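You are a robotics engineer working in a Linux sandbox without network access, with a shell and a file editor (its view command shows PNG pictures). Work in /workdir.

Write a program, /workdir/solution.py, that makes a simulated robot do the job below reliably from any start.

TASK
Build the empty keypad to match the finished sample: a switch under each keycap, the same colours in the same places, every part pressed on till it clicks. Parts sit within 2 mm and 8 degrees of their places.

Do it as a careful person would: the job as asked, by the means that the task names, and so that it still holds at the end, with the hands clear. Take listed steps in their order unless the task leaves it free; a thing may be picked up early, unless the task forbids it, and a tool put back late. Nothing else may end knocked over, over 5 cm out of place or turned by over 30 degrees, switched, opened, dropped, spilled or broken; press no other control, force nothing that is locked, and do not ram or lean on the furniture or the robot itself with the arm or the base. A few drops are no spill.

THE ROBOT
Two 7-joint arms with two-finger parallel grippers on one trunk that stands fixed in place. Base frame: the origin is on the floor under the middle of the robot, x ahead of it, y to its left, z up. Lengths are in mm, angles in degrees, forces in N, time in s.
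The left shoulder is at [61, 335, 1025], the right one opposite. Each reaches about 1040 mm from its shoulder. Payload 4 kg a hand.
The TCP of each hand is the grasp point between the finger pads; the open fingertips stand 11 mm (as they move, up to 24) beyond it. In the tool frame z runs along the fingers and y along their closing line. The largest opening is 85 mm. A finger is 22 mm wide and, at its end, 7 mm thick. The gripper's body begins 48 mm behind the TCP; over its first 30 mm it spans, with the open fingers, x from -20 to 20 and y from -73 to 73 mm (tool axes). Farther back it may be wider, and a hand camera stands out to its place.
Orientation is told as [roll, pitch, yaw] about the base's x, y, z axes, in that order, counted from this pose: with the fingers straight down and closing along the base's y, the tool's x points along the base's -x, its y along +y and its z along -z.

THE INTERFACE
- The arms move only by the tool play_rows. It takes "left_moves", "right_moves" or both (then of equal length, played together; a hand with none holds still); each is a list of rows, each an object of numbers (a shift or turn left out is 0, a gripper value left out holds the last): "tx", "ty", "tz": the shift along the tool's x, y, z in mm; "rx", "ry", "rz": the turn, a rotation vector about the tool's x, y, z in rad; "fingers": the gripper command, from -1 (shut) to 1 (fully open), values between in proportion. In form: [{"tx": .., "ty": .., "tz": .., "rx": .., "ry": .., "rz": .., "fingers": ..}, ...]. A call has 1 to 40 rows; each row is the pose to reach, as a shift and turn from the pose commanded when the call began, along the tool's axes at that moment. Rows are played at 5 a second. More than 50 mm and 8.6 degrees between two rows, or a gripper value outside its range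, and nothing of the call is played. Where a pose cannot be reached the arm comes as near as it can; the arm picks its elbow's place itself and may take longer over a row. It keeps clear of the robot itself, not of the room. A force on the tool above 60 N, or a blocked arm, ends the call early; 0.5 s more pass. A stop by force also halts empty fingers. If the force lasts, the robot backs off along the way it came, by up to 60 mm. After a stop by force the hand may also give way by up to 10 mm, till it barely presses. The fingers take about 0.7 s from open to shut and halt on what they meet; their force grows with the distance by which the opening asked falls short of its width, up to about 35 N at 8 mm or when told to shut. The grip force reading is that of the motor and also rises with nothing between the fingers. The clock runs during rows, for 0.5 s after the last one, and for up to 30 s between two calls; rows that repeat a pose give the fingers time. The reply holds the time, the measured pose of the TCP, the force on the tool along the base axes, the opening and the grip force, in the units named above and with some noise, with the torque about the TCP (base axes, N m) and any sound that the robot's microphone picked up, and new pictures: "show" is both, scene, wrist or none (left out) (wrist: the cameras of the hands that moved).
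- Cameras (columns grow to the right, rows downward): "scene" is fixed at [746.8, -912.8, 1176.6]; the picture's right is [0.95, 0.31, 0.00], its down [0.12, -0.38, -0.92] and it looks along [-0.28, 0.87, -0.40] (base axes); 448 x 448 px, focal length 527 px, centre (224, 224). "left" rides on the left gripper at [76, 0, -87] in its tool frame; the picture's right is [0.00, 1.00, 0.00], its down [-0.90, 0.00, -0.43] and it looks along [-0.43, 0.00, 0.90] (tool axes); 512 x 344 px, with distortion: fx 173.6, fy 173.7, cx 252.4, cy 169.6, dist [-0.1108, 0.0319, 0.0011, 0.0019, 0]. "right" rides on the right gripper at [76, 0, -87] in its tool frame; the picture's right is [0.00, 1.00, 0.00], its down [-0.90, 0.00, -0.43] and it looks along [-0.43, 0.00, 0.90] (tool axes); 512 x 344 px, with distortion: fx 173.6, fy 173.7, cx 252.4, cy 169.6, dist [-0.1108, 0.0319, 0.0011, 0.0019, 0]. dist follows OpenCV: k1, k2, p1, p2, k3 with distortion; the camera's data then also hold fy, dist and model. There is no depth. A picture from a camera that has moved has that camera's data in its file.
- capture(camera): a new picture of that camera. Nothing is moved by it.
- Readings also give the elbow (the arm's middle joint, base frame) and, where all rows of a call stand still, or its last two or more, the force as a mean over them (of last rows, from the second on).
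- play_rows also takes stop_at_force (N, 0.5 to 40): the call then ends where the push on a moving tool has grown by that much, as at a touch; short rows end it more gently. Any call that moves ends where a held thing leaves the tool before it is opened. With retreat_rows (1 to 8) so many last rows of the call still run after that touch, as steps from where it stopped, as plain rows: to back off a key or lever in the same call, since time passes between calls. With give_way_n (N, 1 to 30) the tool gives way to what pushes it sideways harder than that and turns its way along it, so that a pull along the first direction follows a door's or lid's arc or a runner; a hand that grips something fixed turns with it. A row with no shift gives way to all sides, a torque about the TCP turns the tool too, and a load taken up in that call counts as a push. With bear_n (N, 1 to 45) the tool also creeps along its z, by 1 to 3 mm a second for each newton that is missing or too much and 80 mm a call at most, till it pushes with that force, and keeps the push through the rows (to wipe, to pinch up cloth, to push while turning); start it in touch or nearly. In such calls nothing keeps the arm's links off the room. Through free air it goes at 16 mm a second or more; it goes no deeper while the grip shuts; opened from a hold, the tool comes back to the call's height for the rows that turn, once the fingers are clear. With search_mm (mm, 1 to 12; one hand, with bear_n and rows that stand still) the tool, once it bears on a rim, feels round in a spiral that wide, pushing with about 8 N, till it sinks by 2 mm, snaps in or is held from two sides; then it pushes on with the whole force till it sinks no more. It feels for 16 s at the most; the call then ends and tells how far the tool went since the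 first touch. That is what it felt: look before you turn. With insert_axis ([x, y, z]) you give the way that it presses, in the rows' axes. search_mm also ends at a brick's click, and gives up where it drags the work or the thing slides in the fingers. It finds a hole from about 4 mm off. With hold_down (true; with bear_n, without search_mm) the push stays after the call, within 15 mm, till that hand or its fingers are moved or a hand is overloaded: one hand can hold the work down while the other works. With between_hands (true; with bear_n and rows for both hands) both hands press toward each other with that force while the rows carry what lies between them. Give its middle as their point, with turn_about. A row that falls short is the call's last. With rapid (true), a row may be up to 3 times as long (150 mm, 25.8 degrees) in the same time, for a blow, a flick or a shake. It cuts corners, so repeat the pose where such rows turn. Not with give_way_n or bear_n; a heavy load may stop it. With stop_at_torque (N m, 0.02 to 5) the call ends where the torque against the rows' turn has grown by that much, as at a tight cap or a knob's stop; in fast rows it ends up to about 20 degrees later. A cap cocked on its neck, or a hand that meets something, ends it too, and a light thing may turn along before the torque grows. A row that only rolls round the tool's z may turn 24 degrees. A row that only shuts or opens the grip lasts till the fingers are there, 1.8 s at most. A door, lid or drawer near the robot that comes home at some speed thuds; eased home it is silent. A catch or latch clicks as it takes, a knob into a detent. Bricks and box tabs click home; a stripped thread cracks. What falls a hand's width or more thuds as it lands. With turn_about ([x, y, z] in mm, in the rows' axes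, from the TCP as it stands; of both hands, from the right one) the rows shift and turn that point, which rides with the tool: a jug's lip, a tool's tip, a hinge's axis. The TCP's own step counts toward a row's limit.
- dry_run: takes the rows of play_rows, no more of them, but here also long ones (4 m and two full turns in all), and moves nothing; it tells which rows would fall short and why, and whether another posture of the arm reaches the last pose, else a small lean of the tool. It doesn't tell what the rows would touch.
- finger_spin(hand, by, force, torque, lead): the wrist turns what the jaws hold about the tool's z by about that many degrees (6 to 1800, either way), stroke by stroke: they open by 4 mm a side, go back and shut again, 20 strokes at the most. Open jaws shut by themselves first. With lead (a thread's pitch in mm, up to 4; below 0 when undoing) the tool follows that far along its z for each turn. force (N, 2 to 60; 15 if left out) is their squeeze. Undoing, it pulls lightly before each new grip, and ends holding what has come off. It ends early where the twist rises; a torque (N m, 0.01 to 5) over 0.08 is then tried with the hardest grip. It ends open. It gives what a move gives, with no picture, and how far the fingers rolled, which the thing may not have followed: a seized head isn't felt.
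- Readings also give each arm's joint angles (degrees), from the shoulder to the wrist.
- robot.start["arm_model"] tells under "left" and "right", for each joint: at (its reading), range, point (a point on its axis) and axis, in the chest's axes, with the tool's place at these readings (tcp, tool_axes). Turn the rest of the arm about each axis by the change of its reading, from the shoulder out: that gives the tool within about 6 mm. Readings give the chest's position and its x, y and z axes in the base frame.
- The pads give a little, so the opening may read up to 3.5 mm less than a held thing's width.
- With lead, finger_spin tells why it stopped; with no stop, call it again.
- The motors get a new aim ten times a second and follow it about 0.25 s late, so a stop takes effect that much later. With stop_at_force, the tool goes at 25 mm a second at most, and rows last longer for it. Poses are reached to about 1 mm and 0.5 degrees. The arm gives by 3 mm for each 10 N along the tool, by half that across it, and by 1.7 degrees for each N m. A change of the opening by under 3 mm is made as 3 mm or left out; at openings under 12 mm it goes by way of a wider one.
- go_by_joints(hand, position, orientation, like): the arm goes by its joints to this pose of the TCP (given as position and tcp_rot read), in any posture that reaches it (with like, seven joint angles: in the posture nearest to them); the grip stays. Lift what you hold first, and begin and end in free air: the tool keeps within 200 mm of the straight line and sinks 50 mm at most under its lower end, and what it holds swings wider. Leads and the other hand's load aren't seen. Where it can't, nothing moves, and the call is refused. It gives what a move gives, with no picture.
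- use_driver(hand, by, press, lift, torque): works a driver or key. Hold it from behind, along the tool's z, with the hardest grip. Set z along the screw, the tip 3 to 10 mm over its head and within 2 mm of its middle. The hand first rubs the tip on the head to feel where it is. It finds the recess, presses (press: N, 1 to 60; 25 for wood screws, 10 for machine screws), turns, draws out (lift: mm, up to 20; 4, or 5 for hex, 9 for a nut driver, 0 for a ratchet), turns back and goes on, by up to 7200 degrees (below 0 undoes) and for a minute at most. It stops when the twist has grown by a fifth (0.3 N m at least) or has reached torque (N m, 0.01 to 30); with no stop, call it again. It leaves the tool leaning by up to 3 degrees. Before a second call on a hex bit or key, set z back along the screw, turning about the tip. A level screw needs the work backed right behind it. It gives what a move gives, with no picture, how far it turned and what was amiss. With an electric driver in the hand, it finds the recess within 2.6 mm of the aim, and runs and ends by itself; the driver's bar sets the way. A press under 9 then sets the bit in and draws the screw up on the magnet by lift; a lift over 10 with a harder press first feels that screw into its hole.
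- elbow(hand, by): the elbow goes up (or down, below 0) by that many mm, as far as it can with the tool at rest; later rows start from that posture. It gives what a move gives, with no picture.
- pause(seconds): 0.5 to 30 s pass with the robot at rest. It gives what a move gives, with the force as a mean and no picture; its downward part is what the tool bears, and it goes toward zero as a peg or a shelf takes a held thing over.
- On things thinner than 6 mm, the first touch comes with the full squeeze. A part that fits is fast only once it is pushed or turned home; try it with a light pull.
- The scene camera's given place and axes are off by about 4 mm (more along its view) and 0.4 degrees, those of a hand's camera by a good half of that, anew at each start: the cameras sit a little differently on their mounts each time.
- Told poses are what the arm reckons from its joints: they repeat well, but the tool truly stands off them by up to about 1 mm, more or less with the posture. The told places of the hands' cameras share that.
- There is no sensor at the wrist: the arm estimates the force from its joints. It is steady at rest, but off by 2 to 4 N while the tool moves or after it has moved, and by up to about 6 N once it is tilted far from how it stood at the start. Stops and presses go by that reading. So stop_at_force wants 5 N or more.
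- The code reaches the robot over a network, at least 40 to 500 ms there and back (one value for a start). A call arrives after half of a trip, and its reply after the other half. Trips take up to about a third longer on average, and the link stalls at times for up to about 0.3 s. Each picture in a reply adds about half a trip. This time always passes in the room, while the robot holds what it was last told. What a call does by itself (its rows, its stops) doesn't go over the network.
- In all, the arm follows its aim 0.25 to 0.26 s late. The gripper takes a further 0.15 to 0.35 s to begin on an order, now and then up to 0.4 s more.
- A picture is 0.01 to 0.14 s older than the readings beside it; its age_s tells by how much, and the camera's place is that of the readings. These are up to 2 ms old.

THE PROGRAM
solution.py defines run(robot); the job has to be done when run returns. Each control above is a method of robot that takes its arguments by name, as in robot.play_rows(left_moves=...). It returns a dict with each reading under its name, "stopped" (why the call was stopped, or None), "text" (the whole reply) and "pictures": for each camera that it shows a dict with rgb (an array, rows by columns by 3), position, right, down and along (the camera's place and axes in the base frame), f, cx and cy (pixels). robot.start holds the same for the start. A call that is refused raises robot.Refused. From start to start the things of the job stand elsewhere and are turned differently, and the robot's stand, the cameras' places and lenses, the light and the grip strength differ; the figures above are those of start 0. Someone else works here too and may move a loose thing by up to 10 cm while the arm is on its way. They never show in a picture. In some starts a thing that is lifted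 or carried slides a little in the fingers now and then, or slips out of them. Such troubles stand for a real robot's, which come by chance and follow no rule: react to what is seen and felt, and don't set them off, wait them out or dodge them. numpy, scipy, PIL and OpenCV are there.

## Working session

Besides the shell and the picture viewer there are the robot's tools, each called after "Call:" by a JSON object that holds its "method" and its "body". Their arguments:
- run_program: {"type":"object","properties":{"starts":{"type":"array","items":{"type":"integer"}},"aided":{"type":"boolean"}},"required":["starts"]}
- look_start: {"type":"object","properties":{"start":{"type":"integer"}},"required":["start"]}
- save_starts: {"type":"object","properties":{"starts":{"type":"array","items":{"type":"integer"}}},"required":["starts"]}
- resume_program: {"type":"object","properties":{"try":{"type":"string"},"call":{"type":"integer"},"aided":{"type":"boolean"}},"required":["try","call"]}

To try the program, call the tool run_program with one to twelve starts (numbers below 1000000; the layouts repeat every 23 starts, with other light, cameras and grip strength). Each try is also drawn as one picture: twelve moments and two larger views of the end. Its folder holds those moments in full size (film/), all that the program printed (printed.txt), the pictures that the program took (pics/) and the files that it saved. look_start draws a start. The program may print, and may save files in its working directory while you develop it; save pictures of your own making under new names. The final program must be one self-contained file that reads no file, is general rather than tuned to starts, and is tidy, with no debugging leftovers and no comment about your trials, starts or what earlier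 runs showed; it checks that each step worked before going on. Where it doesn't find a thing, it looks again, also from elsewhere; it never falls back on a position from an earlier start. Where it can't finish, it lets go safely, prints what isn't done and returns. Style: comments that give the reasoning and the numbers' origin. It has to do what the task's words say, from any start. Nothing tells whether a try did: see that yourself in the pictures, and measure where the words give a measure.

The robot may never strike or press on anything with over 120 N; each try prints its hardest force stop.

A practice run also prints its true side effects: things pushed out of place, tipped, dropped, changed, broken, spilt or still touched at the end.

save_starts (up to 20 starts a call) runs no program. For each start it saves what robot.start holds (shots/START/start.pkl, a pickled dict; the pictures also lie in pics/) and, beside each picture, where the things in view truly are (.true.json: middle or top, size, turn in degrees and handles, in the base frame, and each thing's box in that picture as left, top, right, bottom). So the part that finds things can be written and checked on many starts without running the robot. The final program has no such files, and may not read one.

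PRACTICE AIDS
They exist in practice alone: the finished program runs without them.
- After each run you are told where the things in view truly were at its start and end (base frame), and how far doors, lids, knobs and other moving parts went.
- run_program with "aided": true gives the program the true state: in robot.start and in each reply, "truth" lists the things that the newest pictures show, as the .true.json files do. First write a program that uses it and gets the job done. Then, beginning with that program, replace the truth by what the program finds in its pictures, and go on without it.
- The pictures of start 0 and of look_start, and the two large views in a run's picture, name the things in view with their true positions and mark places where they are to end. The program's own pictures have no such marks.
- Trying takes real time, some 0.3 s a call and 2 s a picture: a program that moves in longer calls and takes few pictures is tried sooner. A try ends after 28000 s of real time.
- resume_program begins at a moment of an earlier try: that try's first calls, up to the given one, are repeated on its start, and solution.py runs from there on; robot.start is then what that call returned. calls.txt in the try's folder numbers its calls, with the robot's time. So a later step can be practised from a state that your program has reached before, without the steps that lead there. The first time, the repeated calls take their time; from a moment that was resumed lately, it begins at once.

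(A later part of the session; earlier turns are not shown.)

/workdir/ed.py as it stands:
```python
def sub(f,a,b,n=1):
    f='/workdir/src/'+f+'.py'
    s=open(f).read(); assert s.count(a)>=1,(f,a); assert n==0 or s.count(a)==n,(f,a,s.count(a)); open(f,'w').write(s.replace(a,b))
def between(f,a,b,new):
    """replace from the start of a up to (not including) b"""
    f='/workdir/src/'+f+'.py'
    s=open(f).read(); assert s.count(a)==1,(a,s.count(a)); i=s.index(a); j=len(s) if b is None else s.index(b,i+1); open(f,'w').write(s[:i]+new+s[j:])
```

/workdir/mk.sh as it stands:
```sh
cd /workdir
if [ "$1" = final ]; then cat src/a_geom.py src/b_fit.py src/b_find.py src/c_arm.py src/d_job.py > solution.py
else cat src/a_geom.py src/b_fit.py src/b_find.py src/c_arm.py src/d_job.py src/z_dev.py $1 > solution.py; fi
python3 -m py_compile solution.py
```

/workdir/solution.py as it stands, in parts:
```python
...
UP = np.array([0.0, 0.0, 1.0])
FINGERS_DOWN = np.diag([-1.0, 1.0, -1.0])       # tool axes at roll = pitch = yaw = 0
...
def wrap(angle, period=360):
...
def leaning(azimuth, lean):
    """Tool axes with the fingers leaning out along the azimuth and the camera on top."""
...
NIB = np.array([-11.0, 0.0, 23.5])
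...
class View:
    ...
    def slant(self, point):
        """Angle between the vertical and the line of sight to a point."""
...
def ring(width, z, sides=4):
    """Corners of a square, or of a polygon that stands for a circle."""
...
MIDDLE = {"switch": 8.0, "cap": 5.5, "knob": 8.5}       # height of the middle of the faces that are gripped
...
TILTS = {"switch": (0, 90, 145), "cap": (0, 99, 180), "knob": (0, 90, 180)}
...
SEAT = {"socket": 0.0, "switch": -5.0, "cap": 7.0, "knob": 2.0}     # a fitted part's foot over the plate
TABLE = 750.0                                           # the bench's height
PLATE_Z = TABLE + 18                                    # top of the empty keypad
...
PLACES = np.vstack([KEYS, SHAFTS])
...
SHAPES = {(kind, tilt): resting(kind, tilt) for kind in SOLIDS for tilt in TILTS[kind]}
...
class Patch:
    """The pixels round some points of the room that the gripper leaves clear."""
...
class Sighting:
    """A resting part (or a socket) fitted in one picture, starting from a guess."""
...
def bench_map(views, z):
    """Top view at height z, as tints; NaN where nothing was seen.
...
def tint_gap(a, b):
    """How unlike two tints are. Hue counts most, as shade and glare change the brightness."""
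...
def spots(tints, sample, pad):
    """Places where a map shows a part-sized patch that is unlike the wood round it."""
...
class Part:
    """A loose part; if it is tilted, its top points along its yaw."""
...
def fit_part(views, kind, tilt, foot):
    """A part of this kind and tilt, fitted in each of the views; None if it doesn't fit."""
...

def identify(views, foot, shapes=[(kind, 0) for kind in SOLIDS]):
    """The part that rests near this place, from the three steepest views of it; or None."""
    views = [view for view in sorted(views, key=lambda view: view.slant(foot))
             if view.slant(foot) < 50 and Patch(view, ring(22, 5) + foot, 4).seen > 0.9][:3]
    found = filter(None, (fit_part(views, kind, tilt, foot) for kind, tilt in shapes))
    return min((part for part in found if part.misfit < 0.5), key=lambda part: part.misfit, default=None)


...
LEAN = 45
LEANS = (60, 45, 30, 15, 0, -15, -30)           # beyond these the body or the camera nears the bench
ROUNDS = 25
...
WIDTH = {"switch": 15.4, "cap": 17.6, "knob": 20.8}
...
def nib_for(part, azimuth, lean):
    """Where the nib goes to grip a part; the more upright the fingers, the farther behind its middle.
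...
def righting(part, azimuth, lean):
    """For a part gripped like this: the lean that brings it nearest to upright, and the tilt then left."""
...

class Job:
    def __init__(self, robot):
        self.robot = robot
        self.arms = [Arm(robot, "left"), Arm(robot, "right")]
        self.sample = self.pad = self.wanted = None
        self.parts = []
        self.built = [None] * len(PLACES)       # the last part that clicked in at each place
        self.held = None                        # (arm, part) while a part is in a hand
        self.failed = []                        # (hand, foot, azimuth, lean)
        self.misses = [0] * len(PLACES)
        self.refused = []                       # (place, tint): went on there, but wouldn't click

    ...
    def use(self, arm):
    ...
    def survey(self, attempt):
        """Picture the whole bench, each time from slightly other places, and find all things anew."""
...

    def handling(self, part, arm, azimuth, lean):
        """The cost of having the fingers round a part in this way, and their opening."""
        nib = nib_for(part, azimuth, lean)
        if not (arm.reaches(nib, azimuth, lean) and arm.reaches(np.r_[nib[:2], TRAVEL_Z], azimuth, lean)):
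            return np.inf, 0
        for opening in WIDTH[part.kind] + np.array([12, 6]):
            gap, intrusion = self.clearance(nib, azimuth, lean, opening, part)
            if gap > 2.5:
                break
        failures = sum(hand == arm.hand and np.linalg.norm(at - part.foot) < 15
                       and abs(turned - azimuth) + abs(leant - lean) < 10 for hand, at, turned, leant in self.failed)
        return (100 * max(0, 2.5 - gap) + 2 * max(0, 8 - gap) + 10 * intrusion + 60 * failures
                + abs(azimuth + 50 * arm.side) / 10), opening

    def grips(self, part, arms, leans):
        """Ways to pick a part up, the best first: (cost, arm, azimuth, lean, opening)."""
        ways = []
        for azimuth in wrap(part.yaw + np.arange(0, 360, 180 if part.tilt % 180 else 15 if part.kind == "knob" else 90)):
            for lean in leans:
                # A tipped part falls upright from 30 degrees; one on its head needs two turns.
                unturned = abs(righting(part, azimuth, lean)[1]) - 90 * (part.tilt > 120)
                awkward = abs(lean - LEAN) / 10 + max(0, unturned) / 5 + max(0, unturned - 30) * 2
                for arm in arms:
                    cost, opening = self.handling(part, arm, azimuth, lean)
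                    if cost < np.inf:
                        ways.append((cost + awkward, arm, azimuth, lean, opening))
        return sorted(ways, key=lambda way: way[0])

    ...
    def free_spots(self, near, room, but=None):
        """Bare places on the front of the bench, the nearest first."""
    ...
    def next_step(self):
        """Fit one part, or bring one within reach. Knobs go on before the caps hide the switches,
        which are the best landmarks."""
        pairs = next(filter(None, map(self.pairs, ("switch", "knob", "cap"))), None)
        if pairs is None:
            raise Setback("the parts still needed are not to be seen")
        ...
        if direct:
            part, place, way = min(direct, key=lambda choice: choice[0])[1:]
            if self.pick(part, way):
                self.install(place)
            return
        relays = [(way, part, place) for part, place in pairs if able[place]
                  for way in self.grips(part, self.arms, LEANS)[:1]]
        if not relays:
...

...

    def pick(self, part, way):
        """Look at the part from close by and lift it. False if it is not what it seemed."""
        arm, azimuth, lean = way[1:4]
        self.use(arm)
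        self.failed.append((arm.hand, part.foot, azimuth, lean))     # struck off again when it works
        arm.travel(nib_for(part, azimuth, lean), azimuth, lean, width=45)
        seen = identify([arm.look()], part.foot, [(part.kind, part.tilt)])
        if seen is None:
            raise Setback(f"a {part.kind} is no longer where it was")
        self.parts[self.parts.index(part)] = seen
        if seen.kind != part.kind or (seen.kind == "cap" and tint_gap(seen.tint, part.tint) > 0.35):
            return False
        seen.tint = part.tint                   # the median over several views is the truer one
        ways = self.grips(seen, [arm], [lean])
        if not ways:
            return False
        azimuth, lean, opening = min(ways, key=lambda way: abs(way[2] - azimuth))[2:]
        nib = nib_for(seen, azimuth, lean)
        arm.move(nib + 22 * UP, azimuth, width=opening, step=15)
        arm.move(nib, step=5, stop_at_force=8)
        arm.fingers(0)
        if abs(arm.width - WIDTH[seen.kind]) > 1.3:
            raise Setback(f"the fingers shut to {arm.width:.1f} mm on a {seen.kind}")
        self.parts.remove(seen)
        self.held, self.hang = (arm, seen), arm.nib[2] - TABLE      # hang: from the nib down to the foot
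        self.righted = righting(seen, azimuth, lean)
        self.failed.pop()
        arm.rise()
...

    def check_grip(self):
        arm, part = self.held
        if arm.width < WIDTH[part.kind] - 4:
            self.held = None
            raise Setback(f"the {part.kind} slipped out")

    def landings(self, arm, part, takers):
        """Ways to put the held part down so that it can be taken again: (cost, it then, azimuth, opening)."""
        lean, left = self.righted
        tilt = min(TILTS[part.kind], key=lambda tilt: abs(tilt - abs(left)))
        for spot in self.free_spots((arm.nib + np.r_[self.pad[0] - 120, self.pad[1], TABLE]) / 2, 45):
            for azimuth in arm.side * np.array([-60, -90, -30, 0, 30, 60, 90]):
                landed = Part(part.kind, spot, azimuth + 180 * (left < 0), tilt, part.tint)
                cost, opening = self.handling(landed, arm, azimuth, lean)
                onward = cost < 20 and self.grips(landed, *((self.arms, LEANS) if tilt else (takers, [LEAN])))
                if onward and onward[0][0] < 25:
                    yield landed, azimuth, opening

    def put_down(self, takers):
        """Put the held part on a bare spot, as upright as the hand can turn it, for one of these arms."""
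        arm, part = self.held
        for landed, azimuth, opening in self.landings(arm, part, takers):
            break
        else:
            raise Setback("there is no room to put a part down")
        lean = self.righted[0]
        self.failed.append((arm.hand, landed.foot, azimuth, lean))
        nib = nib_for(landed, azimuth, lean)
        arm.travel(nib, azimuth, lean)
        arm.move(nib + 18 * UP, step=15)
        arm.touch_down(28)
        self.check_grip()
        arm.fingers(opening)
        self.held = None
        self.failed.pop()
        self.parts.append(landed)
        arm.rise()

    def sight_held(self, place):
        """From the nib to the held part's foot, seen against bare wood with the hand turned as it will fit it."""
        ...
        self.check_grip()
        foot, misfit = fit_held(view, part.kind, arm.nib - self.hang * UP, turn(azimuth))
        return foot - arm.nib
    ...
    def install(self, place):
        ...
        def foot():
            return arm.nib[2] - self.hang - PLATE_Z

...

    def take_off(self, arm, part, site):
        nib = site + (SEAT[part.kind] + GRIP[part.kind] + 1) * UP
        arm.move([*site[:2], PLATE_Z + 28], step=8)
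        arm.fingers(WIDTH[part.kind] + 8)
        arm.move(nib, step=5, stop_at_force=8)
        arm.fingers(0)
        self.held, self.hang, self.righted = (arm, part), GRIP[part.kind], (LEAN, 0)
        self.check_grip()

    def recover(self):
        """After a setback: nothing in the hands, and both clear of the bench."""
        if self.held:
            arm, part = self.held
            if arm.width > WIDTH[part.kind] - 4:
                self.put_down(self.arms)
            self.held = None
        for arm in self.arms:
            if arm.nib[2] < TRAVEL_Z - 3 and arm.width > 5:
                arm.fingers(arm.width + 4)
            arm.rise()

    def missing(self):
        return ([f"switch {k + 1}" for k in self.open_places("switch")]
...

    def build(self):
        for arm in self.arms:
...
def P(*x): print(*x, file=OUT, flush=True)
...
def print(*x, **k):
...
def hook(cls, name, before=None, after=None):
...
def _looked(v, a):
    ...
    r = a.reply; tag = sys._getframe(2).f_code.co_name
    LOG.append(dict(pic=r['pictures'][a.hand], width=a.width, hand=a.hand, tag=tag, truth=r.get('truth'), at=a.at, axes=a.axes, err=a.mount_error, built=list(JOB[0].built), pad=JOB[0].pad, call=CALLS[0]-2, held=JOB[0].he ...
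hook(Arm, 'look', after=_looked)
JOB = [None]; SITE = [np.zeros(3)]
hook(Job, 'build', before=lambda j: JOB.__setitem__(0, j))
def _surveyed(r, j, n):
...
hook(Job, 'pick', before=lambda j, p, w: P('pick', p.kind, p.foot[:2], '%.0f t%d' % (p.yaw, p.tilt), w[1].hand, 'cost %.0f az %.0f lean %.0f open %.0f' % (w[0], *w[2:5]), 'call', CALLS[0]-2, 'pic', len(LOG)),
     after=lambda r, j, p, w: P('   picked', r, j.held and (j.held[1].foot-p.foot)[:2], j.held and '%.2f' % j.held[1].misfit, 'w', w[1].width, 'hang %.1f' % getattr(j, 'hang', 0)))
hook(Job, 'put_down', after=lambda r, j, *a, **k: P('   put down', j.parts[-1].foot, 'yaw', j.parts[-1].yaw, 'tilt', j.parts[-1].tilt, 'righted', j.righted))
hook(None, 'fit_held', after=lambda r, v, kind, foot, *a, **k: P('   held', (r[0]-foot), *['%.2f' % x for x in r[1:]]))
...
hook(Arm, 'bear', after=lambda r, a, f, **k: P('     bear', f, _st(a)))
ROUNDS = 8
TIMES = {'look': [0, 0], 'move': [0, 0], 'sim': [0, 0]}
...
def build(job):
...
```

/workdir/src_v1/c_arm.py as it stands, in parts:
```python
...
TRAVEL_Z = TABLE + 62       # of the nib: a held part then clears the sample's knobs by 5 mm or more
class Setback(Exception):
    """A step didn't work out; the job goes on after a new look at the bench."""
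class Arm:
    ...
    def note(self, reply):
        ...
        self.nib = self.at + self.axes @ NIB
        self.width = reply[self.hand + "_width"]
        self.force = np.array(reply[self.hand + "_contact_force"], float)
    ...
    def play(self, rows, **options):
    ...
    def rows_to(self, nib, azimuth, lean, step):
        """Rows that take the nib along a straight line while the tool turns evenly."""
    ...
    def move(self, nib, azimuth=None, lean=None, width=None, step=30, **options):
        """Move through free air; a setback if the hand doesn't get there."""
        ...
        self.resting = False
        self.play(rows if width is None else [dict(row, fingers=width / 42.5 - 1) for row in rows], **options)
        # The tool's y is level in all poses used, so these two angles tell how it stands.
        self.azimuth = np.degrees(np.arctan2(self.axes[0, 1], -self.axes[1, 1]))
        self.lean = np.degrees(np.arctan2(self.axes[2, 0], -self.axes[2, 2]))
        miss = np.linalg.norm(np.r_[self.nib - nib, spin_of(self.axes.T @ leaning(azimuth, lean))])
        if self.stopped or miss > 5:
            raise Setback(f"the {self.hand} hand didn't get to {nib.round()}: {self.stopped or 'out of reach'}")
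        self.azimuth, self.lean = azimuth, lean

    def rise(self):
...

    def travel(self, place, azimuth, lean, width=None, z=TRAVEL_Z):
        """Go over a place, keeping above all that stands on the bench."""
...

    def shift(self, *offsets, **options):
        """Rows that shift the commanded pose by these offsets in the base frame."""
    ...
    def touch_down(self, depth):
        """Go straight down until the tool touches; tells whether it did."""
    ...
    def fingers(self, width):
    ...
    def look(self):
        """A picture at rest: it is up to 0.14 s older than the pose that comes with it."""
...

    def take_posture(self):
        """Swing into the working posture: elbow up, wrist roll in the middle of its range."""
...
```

```bash
cd /workdir; export OMP_NUM_THREADS=1; python3 - <<'E'
from ed import *
between('b_find','def identify',None,'''def identify(views, foot, again=True):
    """The part that rests near this place, from the three steepest views of it; or None."""
    views = [view for view in sorted(views, key=lambda view: view.slant(foot))
             if view.slant(foot) < 58 and Patch(view, ring(22, 5) + foot, 4).seen > 0.9]
    steep = [view for view in views[:3] if view.slant(foot) < 50]
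    found = []
    for kind, tilt in sorted(SHAPES, key=lambda shape: shape[1] % 180):
        if tilt % 180 and any(part.misfit < 0.12 for part in found):
            break
        found += filter(None, [fit_part(steep, kind, tilt, foot)])
    part = min(found, key=lambda part: part.misfit, default=None)
    if part and again and part.misfit > 0.2 and np.linalg.norm(part.foot - foot) > 3:
        return identify(views, part.foot, again=False)
    if part is None or part.misfit + 0.1 * (len(steep) == 1) > 0.42:
        return None
    if part.tilt % 180:                         # its two ends differ most in slanting views
        misfits = np.array([[Sighting(view, part.kind, part.foot, part.yaw + half, part.tilt).misfit
                             for half in (0, 180)] for view in views])
        part.yaw += 180 * misfits[misfits.max(1) < 1].sum(0).argmin()
    return part


def find_parts(views, sample, pad):
    parts, tried = [], []
    for spot in spots(bench_map(views, TABLE + 11), sample, pad):
        if all(np.linalg.norm(spot - other) > 10 for other in tried):
            parts += filter(None, [identify(views, np.r_[spot, TABLE])])
            tried.append(spot)
    parts.sort(key=lambda part: part.misfit)
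    return [part for k, part in enumerate(parts)
            if all(np.linalg.norm(part.foot - other.foot) > 10 for other in parts[:k])]
''')
f='c_arm'
between(f,'    def travel(','    def shift(','''    def can_move(self, nib, azimuth, lean):
        """Whether the joints allow the move from the present posture, and 50 mm down from its end."""
        rows = self.rows_to(nib, azimuth, lean, 30)
        rows = rows[::-1][::len(rows) // 39 + 1][::-1] + self.rows_to(nib - 50 * UP, azimuth, lean, 30)[-1:]
        return "fall short" not in self.robot.dry_run(**{self.hand + "_moves": rows})["text"]

    def travel(self, place, azimuth, lean, width=None, z=TRAVEL_Z):
        """Go over a place, keeping above all that stands on the bench."""
        self.rise()
        nib = np.r_[place[:2], z]
        if not self.can_move(nib, azimuth, lean):
            # The posture drifts from move to move. It is set anew high over the bench's bare front.
            high = np.array([min(self.nib[0], 620), self.nib[1], TABLE + 140])
            self.play(self.rows_to(high, self.azimuth, self.lean, 30))
            self.take_posture([min(nib[0], 620), nib[1], high[2]], azimuth, lean)
        self.move(nib, azimuth, lean, width)

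''')
between(f,'    def take_posture(',None,'''    def take_posture(self, nib, azimuth, lean):
        """Swing into the working posture: elbow up, the rolling joints in the middle of their ranges."""
        axes = leaning(azimuth, lean)
        angles = Rotation.from_matrix(axes @ FINGERS_DOWN).as_euler("xyz", degrees=True)
        self.note(self.robot.go_by_joints(hand=self.hand, position=(nib - axes @ NIB).tolist(),
                                          orientation=angles.tolist(), like=[0, 25, 0, 100, 0, 45, 0]))
        self.azimuth, self.lean = azimuth, lean

    def rest(self):
        if not self.resting:
            if self.nib[2] < self.rest_at[2]:
                self.travel(self.rest_at, 0, 15, z=self.rest_at[2])
            self.take_posture(self.rest_at, 0, 15)
            self.resting = True
''')
sub(f,'''        self.play(rows if width is None else [dict(row, fingers=width / 42.5 - 1) for row in rows], **options)
        # The tool's y is level in all poses used, so these two angles tell how it stands.
        self.azimuth = np.degrees(np.arctan2(self.axes[0, 1], -self.axes[1, 1]))
        self.lean = np.degrees(np.arctan2(self.axes[2, 0], -self.axes[2, 2]))
''','''        self.play(rows if width is None else [dict(row, fingers=width / 42.5 - 1) for row in rows], **options)
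''')
sub(f,'''            raise Setback(f"the {self.hand} hand didn't get to {nib.round()}: {self.stopped or 'out of reach'}")
''','''            raise Setback(f"the {self.hand} hand didn't get to {nib.round()}: {self.stopped or 'out of reach'}")
''')
sub(f,'''        self.width = reply[''','''        # The tool's y is level in all poses used, so two angles tell how it stands.
        azimuth = np.degrees(np.arctan2(self.axes[0, 1], -self.axes[1, 1]))
        lean = np.degrees(np.arctan2(self.axes[2, 0], -self.axes[2, 2]))
        if np.hypot(azimuth - self.azimuth, lean - self.lean) > 3:      # else keep the angles asked for
            self.azimuth, self.lean = azimuth, lean
        self.width = reply[''')
f='d_job'
sub(f,'''    def handling(self, part, arm, azimuth, lean):
        """The cost of having the fingers round a part in this way, and their opening."""
        nib = nib_for(part, azimuth, lean)
''','''    def handling(self, part, arm, nib, azimuth, lean):
        """The cost of having the fingers round a part in this way, and their opening."""
''')
sub(f,'self.handling(part, arm, azimuth, lean)','self.handling(part, arm, nib_for(part, azimuth, lean), azimuth, lean)')
between(f,'    def pick(','    def check_grip','''    def pick(self, part, way):
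        """Look at the part from close by and lift it."""
        arm, azimuth, lean, opening = way[1:]
        self.use(arm)
        self.failed.append((arm.hand, part.foot, azimuth, lean))       # struck off again when it works
        arm.travel(nib_for(part, azimuth, lean), azimuth, lean, width=45)
        seen = fit_part([arm.look()], part.kind, part.tilt, part.foot)
        if (seen is None or seen.misfit > max(part.misfit + 0.12, 0.33)
                or (part.kind == "cap" and tint_gap(seen.tint, part.tint) > 0.35)):
            raise Setback(f"a {part.kind} is no longer where it was")
        if part.tilt % 180 or part.kind != "knob":
            swing = wrap(seen.yaw - part.yaw, 180 if part.tilt % 180 else 90)
            part.yaw, azimuth = part.yaw + swing, azimuth + swing
        part.foot = seen.foot
        nib = nib_for(part, azimuth, lean)
        arm.move(nib + 22 * UP, azimuth, width=opening, step=15)
        arm.move(nib, step=5, stop_at_force=8)
        arm.fingers(0)
        if abs(arm.width - WIDTH[part.kind]) > 1.3:
            raise Setback(f"the fingers shut to {arm.width:.1f} mm on a {part.kind}")
        self.parts.remove(part)
        self.failed.pop()
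        self.held = Held(arm, part)
        arm.rise()

''')
between(f,'    def check_grip','    def sight_held','''    def check_grip(self):
        if self.held.lost():
            raise Setback(f"the {self.held.part.kind} slipped out")

    def landings(self, takers):
        """Ways to put the held part down so that it can be taken again: (it then, nib, azimuth, opening)."""
        arm, part = self.held.arm, self.held.part
        lean, left = self.held.righted
        tilt = min(TILTS[part.kind], key=lambda tilt: abs(tilt - abs(left)))
        for spot in self.free_spots((arm.nib + np.r_[self.pad[0] - 120, self.pad[1], TABLE]) / 2, 45):
            for azimuth in arm.side * np.array([-60, -90, -30, 0, 30, 60, 90]):
                landed = Part(part.kind, spot, azimuth + 180 * (left < 0), tilt, part.tint)
                nib = spot + MIDDLE[part.kind] * UP - leaning(azimuth, lean) @ self.held.middle
                cost, opening = self.handling(landed, arm, nib, azimuth, lean)
                onward = cost < 20 and self.grips(landed, *((self.arms, LEANS) if tilt else (takers, [LEAN])))
                if onward and onward[0][0] < 25:
                    yield landed, nib, azimuth, opening

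    def put_down(self, takers):
        """Put the held part on a bare spot, as upright as the hand can turn it, for one of these arms."""
        arm, lean = self.held.arm, self.held.righted[0]
        for landed, nib, azimuth, opening in self.landings(takers):
            break
        else:
            raise Setback("there is no room to put a part down")
        self.failed.append((arm.hand, landed.foot, azimuth, lean))
        arm.travel(nib, azimuth, lean)
        arm.move([*nib[:2], TABLE + 24], step=15)
        arm.touch_down(28)
        self.check_grip()
        arm.fingers(opening)
        self.held = None
        self.failed.pop()
        self.parts.append(landed)
        arm.rise()

''')
sub(f,'''class Job:
''','''class Held:
    """A part in the fingers, as it was gripped."""

    def __init__(self, arm, part):
        self.arm, self.part = arm, part
        self.hang = arm.nib[2] - part.foot[2]   # from the nib down to the foot
        self.middle = arm.axes.T @ (part.foot + MIDDLE[part.kind] * UP - arm.nib)
        self.righted = righting(part, arm.azimuth, arm.lean)

    def lost(self):
        return self.arm.width < WIDTH[self.part.kind] - 7


class Job:
''')
sub(f,'''        self.held = None                        # (arm, part) while a part is in a hand
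''','''        self.held = None
''')
sub(f,'''            if self.pick(part, way):
                self.install(place)
            return
''','''            self.pick(part, way)
            self.install(place)
            return
''')
sub(f,'''        if self.pick(part, way):
            self.put_down(able[place])
''','''        self.pick(part, way)
        self.put_down(able[place])
        if part.tilt:
            raise Setback(f"a tipped {part.kind} has been turned, and may have fallen either way")
''')
sub(f,'arm, part = self.held\n        site, azimuth','arm, part = self.held.arm, self.held.part\n        site, azimuth')
sub(f,'''        arm, part = self.held
        kind, clicks''','''        arm, part, hang = self.held.arm, self.held.part, self.held.hang
        kind, clicks''')
sub(f,'arm.nib - self.hang * UP','arm.nib - self.held.hang * UP')
sub(f,'arm.nib[2] - self.hang - PLATE_Z','arm.nib[2] - hang - PLATE_Z')
between(f,'    def take_off','    def missing','''    def take_off(self, arm, part, site):
        part.foot, part.yaw = site + SEAT[part.kind] * UP, arm.azimuth
        arm.move([*site[:2], PLATE_Z + 28], step=8)
        arm.fingers(WIDTH[part.kind] + 8)
        arm.move(nib_for(part, arm.azimuth, LEAN) + UP, step=5, stop_at_force=8)
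        arm.fingers(0)
        self.held = Held(arm, part)

    def recover(self):
        """After a setback: nothing in the hands, and both clear of the bench."""
        if self.held and not self.held.lost():
            self.put_down(self.arms)
        self.held = None
        for arm in self.arms:
            if arm.nib[2] < TRAVEL_Z - 3 and arm.width > 5:
                arm.fingers(arm.width + 4)
            arm.rise()

''')
between(f,'    def build(',None,'''    def build(self, attempt):
        self.recover()
        self.survey(attempt)
        for step in range(3 * len(PLACES)):
            if self.missing():
                self.next_step()

    def withdraw(self):
        self.recover()
        for arm in self.arms:
            arm.rest()


def worked(robot, action, *arguments):
    try:
        action(*arguments)
    except (Setback, robot.Refused) as setback:
        print("Setback:", setback)
        return False
    return True


def run(robot):
    job = Job(robot)
    worked(robot, job.withdraw)
    for attempt in range(ROUNDS):
        if job.missing():
            worked(robot, job.build, attempt)
    any(worked(robot, job.withdraw) for attempt in range(4))
    print("Not done: " + ", ".join(job.missing()) if job.missing() else "Done: every part clicked into its place.")
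''')
f='z_dev'
sub(f,"held=JOB[0].held and JOB[0].held[1].kind, hang=getattr(JOB[0], 'hang', 0)))","held=JOB[0].held and JOB[0].held.part.kind, hang=JOB[0].held and JOB[0].held.hang, sample=JOB[0].sample))")
sub(f,"hook(Job, 'build', before=lambda j: JOB.__setitem__(0, j))","hook(Job, '__init__', before=lambda j, r: JOB.__setitem__(0, j))\nhook(Arm, 'take_posture', after=lambda r, a, nib, az, lean: nib is not a.rest_at and P('   REPOSE', a.hand, np.array(nib), az, lean, a.reply[a.hand + '_joint angles']))")
sub(f,"P('   picked', r, j.held and (j.held[1].foot-p.foot)[:2], j.held and '%.2f' % j.held[1].misfit, 'w', w[1].width, 'hang %.1f' % getattr(j, 'hang', 0)))","P('   picked', p.foot[:2], 'misfit %.2f' % FP[0].misfit, 'w', w[1].width, 'hang %.1f' % j.held.hang))\nFP = [None]\nhook(None, 'fit_part', after=lambda r, *a: FP.__setitem__(0, r))")
sub(f,", 'righted', j.righted)",")")
sub(f,"ROUNDS = 8","ROUNDS = 10")
E
grep -n "self.azimuth, self.lean, self.resting" src/c_arm.py; sed -n '/def move/,/def rise/p' src/c_arm.py; sh mk.sh; python3 -m pyflakes solution.py 2>&1 | head
```

```text
24:        self.azimuth, self.lean, self.resting = 0.0, 15.0, False
    def move(self, nib, azimuth=None, lean=None, width=None, step=30, **options):
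        """Move through free air; a setback if the hand doesn't get there."""
        nib = np.asarray(nib, float)
        azimuth, lean = self.azimuth if azimuth is None else azimuth, self.lean if lean is None else lean
        rows = self.rows_to(nib, azimuth, lean, step)
        if len(rows) > 40:                      # a call takes 40 rows at most
            self.move((self.nib + nib) / 2, (self.azimuth + azimuth) / 2, (self.lean + lean) / 2, width, step)
            return self.move(nib, azimuth, lean, width, step, **options)
        self.resting = False
        self.play(rows if width is None else [dict(row, fingers=width / 42.5 - 1) for row in rows], **options)
        miss = np.linalg.norm(np.r_[self.nib - nib, spin_of(self.axes.T @ leaning(azimuth, lean))])
        if self.stopped or miss > 5:
            raise Setback(f"the {self.hand} hand didn't get to {nib.round()}: {self.stopped or 'out of reach'}")
        self.azimuth, self.lean = azimuth, lean

    def rise(self):
python3.13: No module named pyflakes
```

Call:
{"method": "run_program", "body": {"starts": [1,5,6,7,8,9,10,11], "aided": true}}

```text
start 1: the program ran to its end; ended at 880 s after 604 calls; force stops 0; side effects: none; picture: runs/017_start1/film.png
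truly, at the start (base frame, mm): key switch middle [597.0, 156.0, 758.0], turned -122.0 degrees; key switch middle [631.0, 6.0, 758.0], turned 96.0 degrees; key switch middle [631.0, 69.0, 758.0], turned 115.0 degrees; key switch middle [545.0, 87.0, 758.0], turned 85.0 degrees; key switch middle [668.0, 320.0, 758.0], turned 151.0 degrees; key switch middle [704.0, 113.0, 758.0], turned -40.0 degrees; key switch middle [626.0, -62.0, 758.0], turned -30.0 degrees; key switch middle [674.0, 53.0, 758.0], turned -152.0 degrees; green keycap middle [743.0, 77.0, 756.0], turned 88.0 degrees; white keycap middle [633.0, -173.0, 756.0], turned -48.0 degrees; red keycap middle [578.0, -116.0, 756.0], turned 174.0 degrees; blue keycap middle [535.0, -381.0, 756.0], turned -104.0 degrees; orange keycap middle [611.0, -298.0, 756.0], turned -167.0 degrees; purple keycap middle [653.0, -425.0, 756.0], turned -31.0 degrees; yellow keycap middle [569.0, -285.0, 756.0], turned -29.0 degrees; black keycap middle [531.0, -10.0, 756.0], turned -87.0 degrees
truly, at the end (base frame, mm): key switch middle [719.0, -54.0, 771.0], turned 179.0 degrees; key switch middle [718.0, -79.0, 771.0], turned 89.0 degrees; key switch middle [677.0, -53.0, 771.0], turned -1.0 degrees; key switch middle [676.0, -78.0, 771.0], turned 0.0 degrees; green keycap middle [719.0, -4.0, 780.0], turned 179.0 degrees; white keycap middle [719.0, -29.0, 780.0], turned -1.0 degrees; red keycap middle [719.0, -54.0, 780.0], turned 179.0 degrees; blue keycap middle [718.0, -79.0, 780.0], turned -90.0 degrees; orange keycap middle [677.0, -3.0, 780.0], turned 179.0 degrees; purple keycap middle [677.0, -28.0, 780.0], turned 0.0 degrees; yellow keycap middle [677.0, -53.0, 780.0], turned 1.0 degrees; black keycap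 middle [676.0, -78.0, 780.0], turned -91.0 degrees; gold knob middle [718.0, -112.0, 779.0], turned -136.0 degrees; silver knob middle [676.0, -111.0, 779.0], turned -7.0 degrees; sample keypad middle [722.0, -290.0, 771.0], turned -84.0 degrees
Setback: the fingers shut to 0.0 mm on a switch
Done: every part clicked into its place.

start 5: the program ran to its end; ended at 782 s after 565 calls; force stops 0; side effects: none; picture: runs/017_start5/film.png
truly, at the start (base frame, mm): key switch middle [593.0, 163.0, 758.0], turned 97.0 degrees; key switch middle [662.0, 346.0, 758.0], turned 25.0 degrees; key switch middle [563.0, 248.0, 758.0], turned 178.0 degrees; key switch middle [538.0, 110.0, 758.0], turned -161.0 degrees; key switch middle [656.0, 253.0, 758.0], turned -49.0 degrees; key switch middle [609.0, 15.0, 758.0], turned -158.0 degrees; key switch middle [652.0, 468.0, 758.0], turned -68.0 degrees; key switch middle [612.0, 276.0, 758.0], turned 123.0 degrees; green keycap middle [562.0, 47.0, 756.0], turned 10.0 degrees; white keycap middle [581.0, 116.0, 756.0], turned -72.0 degrees; red keycap middle [547.0, -321.0, 756.0], turned 11.0 degrees; blue keycap middle [552.0, -23.0, 756.0], turned 127.0 degrees; orange keycap middle [554.0, -120.0, 756.0], turned -76.0 degrees; purple keycap middle [542.0, -184.0, 756.0], turned 18.0 degrees; yellow keycap middle [737.0, -316.0, 756.0], turned 38.0 degrees; black keycap middle [628.0, -192.0, 756.0], turned 46.0 degrees
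truly, at the end (base frame, mm): key switch middle [716.0, 25.0, 771.0], turned 178.0 degrees; key switch middle [674.0, 26.0, 771.0], turned 178.0 degrees; green keycap middle [718.0, 100.0, 780.0], turned -1.0 degrees; white keycap middle [717.0, 75.0, 780.0], turned -92.0 degrees; red keycap middle [716.0, 50.0, 780.0], turned -1.0 degrees; blue keycap middle [716.0, 25.0, 780.0], turned 88.0 degrees; orange keycap middle [676.0, 101.0, 780.0], turned -90.0 degrees; purple keycap middle [675.0, 76.0, 780.0], turned 0.0 degrees; yellow keycap middle [674.0, 51.0, 780.0], turned 89.0 degrees; black keycap middle [674.0, 26.0, 780.0], turned -3.0 degrees; gold knob middle [715.0, -8.0, 779.0], turned 157.0 degrees; silver knob middle [673.0, -7.0, 779.0], turned 29.0 degrees
Done: every part clicked into its place.

start 6: the program ran to its end; ended at 1599 s after 980 calls; force stops 0; side effects: none; picture: runs/017_start6/film.png
truly, at the start (base frame, mm): key switch middle [669.0, 255.0, 758.0], turned 75.0 degrees; key switch middle [724.0, 262.0, 758.0], turned -1.0 degrees; key switch middle [794.0, 312.0, 758.0], turned -50.0 degrees; key switch middle [751.0, 363.0, 758.0], turned 106.0 degrees; key switch middle [580.0, 91.0, 758.0], turned 65.0 degrees; key switch middle [640.0, 136.0, 758.0], turned -3.0 degrees; key switch middle [689.0, 356.0, 758.0], turned 145.0 degrees; key switch middle [623.0, 264.0, 758.0], turned 158.0 degrees; green keycap middle [692.0, -76.0, 756.0], turned 7.0 degrees; white keycap middle [790.0, -77.0, 756.0], turned 93.0 degrees; red keycap middle [590.0, -263.0, 756.0], turned 68.0 degrees; blue keycap middle [749.0, -66.0, 756.0], turned 179.0 degrees; orange keycap middle [677.0, -15.0, 756.0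], turned 79.0 degrees; purple keycap middle [604.0, -78.0, 756.0], turned -148.0 degrees; yellow keycap middle [587.0, -22.0, 756.0], turned 69.0 degrees; black keycap middle [640.0, -276.0, 756.0], turned -119.0 degrees
truly, at the end (base frame, mm): key switch middle [728.0, 92.0, 771.0], turned 90.0 degrees; green keycap middle [770.0, 91.0, 780.0], turned 0.0 degrees; white keycap middle [770.0, 66.0, 780.0], turned 90.0 degrees; red keycap middle [770.0, 41.0, 780.0], turned 91.0 degrees; blue keycap middle [770.0, 16.0, 780.0], turned -180.0 degrees; orange keycap middle [728.0, 92.0, 780.0], turned -89.0 degrees; purple keycap middle [728.0, 67.0, 780.0], turned -90.0 degrees; yellow keycap middle [728.0, 42.0, 780.0], turned 90.0 degrees; black keycap middle [728.0, 17.0, 780.0], turned -90.0 degrees; gold knob middle [770.0, -17.0, 779.0], turned 49.0 degrees; silver knob middle [568.0, -135.0, 761.0], turned 41.0 degrees
Setback: the left hand didn't get to [768. 148. 812.]: stopped in row 4 (left hand): the held thing left the tool; the commanded pose is now the measured one
Setback: a tipped switch has been turned, and may have fallen either way
Setback: the right hand didn't get to [672.  28. 812.]: stopped in row 9 (right hand): the held thing left the tool; the commanded pose is now the measured one
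Setback: a cap is no longer where it was
Setback: the parts still needed are not to be seen
Setback: the parts still needed are not to be seen
Setback: the parts still needed are not to be seen
Setback: the parts still needed are not to be seen
Setback: the parts still needed are not to be seen
Setback: the parts still needed are not to be seen
Not done: knob 2

start 7: the program ran to its end; ended at 1065 s after 586 calls; force stops 0; side effects: none; picture: runs/017_start7/film.png
truly, at the start (base frame, mm): key switch middle [716.0, 297.0, 758.0], turned -135.0 degrees; key switch middle [740.0, 107.0, 758.0], turned 108.0 degrees; key switch middle [670.0, 25.0, 758.0], turned 163.0 degrees; key switch middle [701.0, 417.0, 758.0], turned 123.0 degrees; key switch middle [606.0, 57.0, 758.0], turned -178.0 degrees; key switch middle [655.0, -17.0, 758.0], turned -60.0 degrees; key switch middle [776.0, 205.0, 758.0], turned 120.0 degrees; key switch middle [595.0, 403.0, 758.0], turned 169.0 degrees; green keycap middle [602.0, -302.0, 756.0], turned 63.0 degrees; white keycap middle [627.0, -162.0, 756.0], turned 152.0 degrees; red keycap middle [581.0, -176.0, 756.0], turned -176.0 degrees; blue keycap middle [581.0, -44.0, 756.0], turned -15.0 degrees; orange keycap middle [638.0, -92.0, 756.0], turned -138.0 degrees; purple keycap middle [575.0, -108.0, 756.0], turned -140.0 degrees; yellow keycap middle [674.0, 146.0, 756.0], turned -111.0 degrees; black keycap middle [638.0, -255.0, 756.0], turned -134.0 degrees
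truly, at the end (base frame, mm): green keycap middle [770.0, 44.0, 780.0], turned 90.0 degrees; white keycap middle [770.0, 19.0, 780.0], turned 179.0 degrees; red keycap middle [770.0, -6.0, 780.0], turned 179.0 degrees; blue keycap middle [770.0, -31.0, 780.0], turned 0.0 degrees; orange keycap middle [728.0, 44.0, 780.0], turned -91.0 degrees; purple keycap middle [728.0, 19.0, 780.0], turned -90.0 degrees; yellow keycap middle [728.0, -6.0, 780.0], turned 0.0 degrees; black keycap middle [728.0, -31.0, 780.0], turned -90.0 degrees; gold knob middle [769.0, -64.0, 779.0], turned -95.0 degrees; silver knob middle [727.0, -64.0, 779.0], turned 72.0 degrees
Setback: a cap is no longer where it was
Done: every part clicked into its place.

start 8: the program ran to its end; ended at 910 s after 627 calls; force stops 0; side effects: none; picture: runs/017_start8/film.png
truly, at the start (base frame, mm): key switch middle [595.0, 106.0, 758.0], turned 20.0 degrees; key switch middle [668.0, 88.0, 758.0], turned -69.0 degrees; key switch middle [707.0, 277.0, 758.0], turned -134.0 degrees; key switch middle [633.0, 14.0, 758.0], turned -100.0 degrees; key switch middle [796.0, 339.0, 758.0], turned 165.0 degrees; key switch middle [666.0, 282.0, 758.0], turned -104.0 degrees; key switch middle [728.0, 207.0, 758.0], turned 17.0 degrees; key switch middle [591.0, 342.0, 758.0], turned -161.0 degrees; green keycap middle [744.0, -315.0, 756.0], turned 94.0 degrees; white keycap middle [577.0, -256.0, 756.0], turned -147.0 degrees; red keycap middle [643.0, -273.0, 756.0], turned 8.0 degrees; blue keycap middle [600.0, -124.0, 756.0], turned 64.0 degrees; orange keycap middle [639.0, -88.0, 756.0], turned 79.0 degrees; purple keycap middle [676.0, -100.0, 756.0], turned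 -168.0 degrees; yellow keycap middle [620.0, -24.0, 756.0], turned 17.0 degrees; black keycap middle [583.0, -76.0, 756.0], turned 123.0 degrees
truly, at the end (base frame, mm): key switch middle [768.0, 93.0, 771.0], turned -91.0 degrees; key switch middle [726.0, 18.0, 771.0], turned 90.0 degrees; green keycap middle [768.0, 93.0, 780.0], turned 90.0 degrees; white keycap middle [768.0, 68.0, 780.0], turned -180.0 degrees; red keycap middle [768.0, 43.0, 780.0], turned 1.0 degrees; blue keycap middle [768.0, 18.0, 780.0], turned 0.0 degrees; orange keycap middle [726.0, 93.0, 780.0], turned 0.0 degrees; purple keycap middle [726.0, 68.0, 780.0], turned -179.0 degrees; yellow keycap middle [726.0, 43.0, 780.0], turned 0.0 degrees; black keycap middle [726.0, 18.0, 780.0], turned 90.0 degrees; gold knob middle [768.0, -15.0, 779.0], turned 44.0 degrees; silver knob middle [726.0, -15.0, 779.0], turned -143.0 degrees
Setback: the fingers shut to 0.0 mm on a switch
Done: every part clicked into its place.

start 9: the program ran to its end; ended at 787 s after 555 calls; force stops 0; side effects: none; picture: runs/017_start9/film.png
truly, at the start (base frame, mm): key switch middle [633.0, 235.0, 758.0], turned -119.0 degrees; key switch middle [588.0, 229.0, 758.0], turned 122.0 degrees; key switch middle [636.0, 340.0, 758.0], turned 101.0 degrees; key switch middle [725.0, 247.0, 758.0], turned 33.0 degrees; key switch middle [794.0, 204.0, 758.0], turned 123.0 degrees; key switch middle [643.0, 282.0, 758.0], turned 69.0 degrees; key switch middle [705.0, 321.0, 758.0], turned -103.0 degrees; key switch middle [796.0, 411.0, 758.0], turned 169.0 degrees; green keycap middle [577.0, 108.0, 756.0], turned -2.0 degrees; white keycap middle [645.0, -62.0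, 756.0], turned -42.0 degrees; red keycap middle [636.0, 64.0, 756.0], turned 58.0 degrees; blue keycap middle [627.0, 112.0, 756.0], turned -6.0 degrees; orange keycap middle [603.0, -31.0, 756.0], turned 10.0 degrees; purple keycap middle [679.0, 5.0, 756.0], turned 74.0 degrees; yellow keycap middle [642.0, -242.0, 756.0], turned 113.0 degrees; black keycap middle [579.0, 20.0, 756.0], turned -100.0 degrees
truly, at the end (base frame, mm): key switch middle [729.0, 118.0, 771.0], turned 179.0 degrees; key switch middle [770.0, 68.0, 771.0], turned 89.0 degrees; green keycap middle [771.0, 143.0, 780.0], turned -91.0 degrees; white keycap middle [771.0, 118.0, 780.0], turned -90.0 degrees; red keycap middle [771.0, 93.0, 780.0], turned -1.0 degrees; blue keycap middle [770.0, 68.0, 780.0], turned -91.0 degrees; orange keycap middle [729.0, 143.0, 780.0], turned 0.0 degrees; purple keycap middle [729.0, 118.0, 780.0], turned -1.0 degrees; yellow keycap middle [729.0, 93.0, 780.0], turned 89.0 degrees; black keycap middle [728.0, 68.0, 780.0], turned 179.0 degrees; gold knob middle [770.0, 35.0, 779.0], turned 73.0 degrees; silver knob middle [728.0, 35.0, 779.0], turned -137.0 degrees
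Done: every part clicked into its place.

start 10: the program ran to its end; ended at 1165 s after 687 calls; force stops 0; side effects: none; picture: runs/017_start10/film.png
truly, at the start (base frame, mm): key switch middle [592.0, 172.0, 758.0], turned 13.0 degrees; key switch middle [741.0, 433.0, 758.0], turned -38.0 degrees; key switch middle [688.0, 194.0, 758.0], turned -20.0 degrees; key switch middle [732.0, 163.0, 758.0], turned -29.0 degrees; key switch middle [750.0, 263.0, 758.0], turned -130.0 degrees; key switch middle [575.0, 435.0, 758.0], turned 137.0 degrees; key switch middle [538.0, 323.0, 758.0], turned -72.0 degrees; key switch middle [596.0, 224.0, 758.0], turned 129.0 degrees; green keycap middle [563.0, 32.0, 756.0], turned -7.0 degrees; white keycap middle [701.0, -112.0, 756.0], turned 76.0 degrees; red keycap middle [625.0, -77.0, 756.0], turned 116.0 degrees; blue keycap middle [565.0, -263.0, 756.0], turned -131.0 degrees; orange keycap middle [541.0, -218.0, 756.0], turned 130.0 degrees; purple keycap middle [637.0, 200.0, 756.0], turned -96.0 degrees; yellow keycap middle [617.0, 59.0, 756.0], turned -29.0 degrees; black keycap middle [549.0, 127.0, 756.0], turned -20.0 degrees
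truly, at the end (base frame, mm): key switch middle [677.0, 70.0, 771.0], turned -91.0 degrees; key switch middle [677.0, 45.0, 771.0], turned -1.0 degrees; key switch middle [719.0, 69.0, 771.0], turned 179.0 degrees; key switch middle [719.0, 94.0, 771.0], turned 89.0 degrees; key switch middle [677.0, 95.0, 771.0], turned 88.0 degrees; green keycap middle [719.0, 94.0, 780.0], turned -1.0 degrees; white keycap middle [719.0, 69.0, 780.0], turned 179.0 degrees; red keycap middle [719.0, 44.0, 780.0], turned 179.0 degrees; blue keycap middle [718.0, 19.0, 780.0], turned -90.0 degrees; orange keycap middle [677.0, 95.0, 780.0], turned -91.0 degrees; purple keycap middle [677.0, 70.0, 780.0], turned -91.0 degrees; yellow keycap middle [677.0, 45.0, 780.0], turned -1.0 degrees; black keycap middle [676.0, 20.0, 780.0], turned -2.0 degrees; gold knob middle [718.0, -14.0, 779.0], turned -107.0 degrees; silver knob middle [676.0, -13.0, 779.0], turned -104.0 degrees; sample keypad middle [694.0, -238.0, 771.0], turned -98.0 degrees
Setback: the fingers shut to 0.0 mm on a switch
Setback: the right hand didn't get to [717.  45. 812.]: stopped in row 2 (right hand): the held thing left the tool; the commanded pose is now the measured one
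Done: every part clicked into its place.

start 11: the program ran to its end; ended at 869 s after 591 calls; force stops 0; side effects: none; picture: runs/017_start11/film.png
truly, at the start (base frame, mm): key switch middle [746.0, 109.0, 758.0], turned -158.0 degrees; key switch middle [779.0, 313.0, 758.0], turned -6.0 degrees; key switch middle [673.0, 28.0, 758.0], turned 18.0 degrees; key switch middle [796.0, 103.0, 758.0], turned 52.0 degrees; key switch middle [693.0, 148.0, 758.0], turned -61.0 degrees; key switch middle [708.0, 225.0, 758.0], turned -63.0 degrees; key switch middle [592.0, 121.0, 758.0], turned -64.0 degrees; key switch middle [627.0, -28.0, 758.0], turned -23.0 degrees; green keycap middle [773.0, -380.0, 756.0], turned 29.0 degrees; white keycap middle [657.0, -313.0, 756.0], turned 45.0 degrees; red keycap middle [644.0, -257.0, 756.0], turned 71.0 degrees; blue keycap middle [633.0, 19.0, 756.0], turned -119.0 degrees; orange keycap middle [598.0, -404.0, 756.0], turned -151.0 degrees; purple keycap middle [586.0, -309.0, 756.0], turned 138.0 degrees; yellow keycap middle [664.0, -213.0, 756.0], turned -176.0 degrees; black keycap middle [635.0, -148.0, 756.0], turned 77.0 degrees
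truly, at the end (base frame, mm): key switch middle [724.0, -31.0, 771.0], turned -90.0 degrees; key switch middle [724.0, -81.0, 771.0], turned -90.0 degrees; key switch middle [724.0, -56.0, 771.0], turned 91.0 degrees; key switch middle [724.0, -6.0, 771.0], turned 89.0 degrees; key switch middle [766.0, -81.0, 771.0], turned 0.0 degrees; key switch middle [766.0, -56.0, 771.0], turned 0.0 degrees; green keycap middle [766.0, -6.0, 780.0], turned 90.0 degrees; white keycap middle [766.0, -31.0, 780.0], turned 90.0 degrees; red keycap middle [766.0, -56.0, 780.0], turned 90.0 degrees; blue keycap middle [766.0, -81.0, 780.0], turned -90.0 degrees; orange keycap middle [724.0, -6.0, 780.0], turned -91.0 degrees; purple keycap middle [724.0, -31.0, 780.0], turned 179.0 degrees; yellow keycap middle [724.0, -56.0, 780.0], turned -90.0 degrees; black keycap middle [724.0, -81.0, 780.0], turned 91.0 degrees; gold knob middle [766.0, -114.0, 779.0], turned -16.0 degrees; silver knob middle [724.0, -114.0, 779.0], turned 59.0 degrees
Setback: the fingers shut to 0.0 mm on a switch
Done: every part clicked into its place.
```

```bash
cd /workdir; for d in runs/017_*; do echo $d; grep -h "left the tool.*\]\|^!!\|REPOSE\|put down\|Error" $d/exp.txt | cut -c1-200; done
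```

```text
runs/017_start1
!! Setback: the fingers shut to 0.0 mm on a switch
   put down [612. -32. 750.] yaw 60 tilt 0
!! Done: every part clicked into its place.
runs/017_start10
!! Setback: the fingers shut to 0.0 mm on a switch
   put down [612.   4. 750.] yaw 60 tilt 0
      [call 426 t=854] ['stopped in row 2 (right hand): the held thing left the tool; the commanded pose is now the measured one'] [716.75  44.99 810.29] 8.1
!! Setback: the right hand didn't get to [717.  45. 812.]: stopped in row 2 (right hand): the held thing left the tool; the commanded pose is now the measured one
!! Done: every part clicked into its place.
runs/017_start11
!! Setback: the fingers shut to 0.0 mm on a switch
!! Done: every part clicked into its place.
runs/017_start5
!! Done: every part clicked into its place.
runs/017_start6
      [call 49 t=144] ['stopped in row 4 (left hand): the held thing left the tool; the commanded pose is now the measured one'] [785.73 252.09 812.92] 0.0
!! Setback: the left hand didn't get to [768. 148. 812.]: stopped in row 4 (left hand): the held thing left the tool; the commanded pose is now the measured one
   put down [720. 160. 750.] yaw 90 tilt 0
!! Setback: a tipped switch has been turned, and may have fallen either way
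   put down [660.  40. 750.] yaw 60 tilt 0
      [call 353 t=710] ['stopped in row 9 (right hand): the held thing left the tool; the commanded pose is now the measured one'] [673.    27.61 812.46] 0.0
!! Setback: the right hand didn't get to [672.  28. 812.]: stopped in row 9 (right hand): the held thing left the tool; the commanded pose is now the measured one
!! Setback: a cap is no longer where it was
   put down [660.  -8. 750.] yaw 60 tilt 0
   put down [660. -20. 750.] yaw -60 tilt 0
!! Setback: the parts still needed are not to be seen
!! Setback: the parts still needed are not to be seen
!! Setback: the parts still needed are not to be seen
!! Setback: the parts still needed are not to be seen
!! Setback: the parts still needed are not to be seen
!! Setback: the parts still needed are not to be seen
!! Not done: knob 2
runs/017_start7
!! Setback: a cap is no longer where it was
!! Done: every part clicked into its place.
runs/017_start8
!! Setback: the fingers shut to 0.0 mm on a switch
   put down [ 672. -128.  750.] yaw 60 tilt 0
!! Done: every part clicked into its place.
runs/017_start9
!! Done: every part clicked into its place.
```

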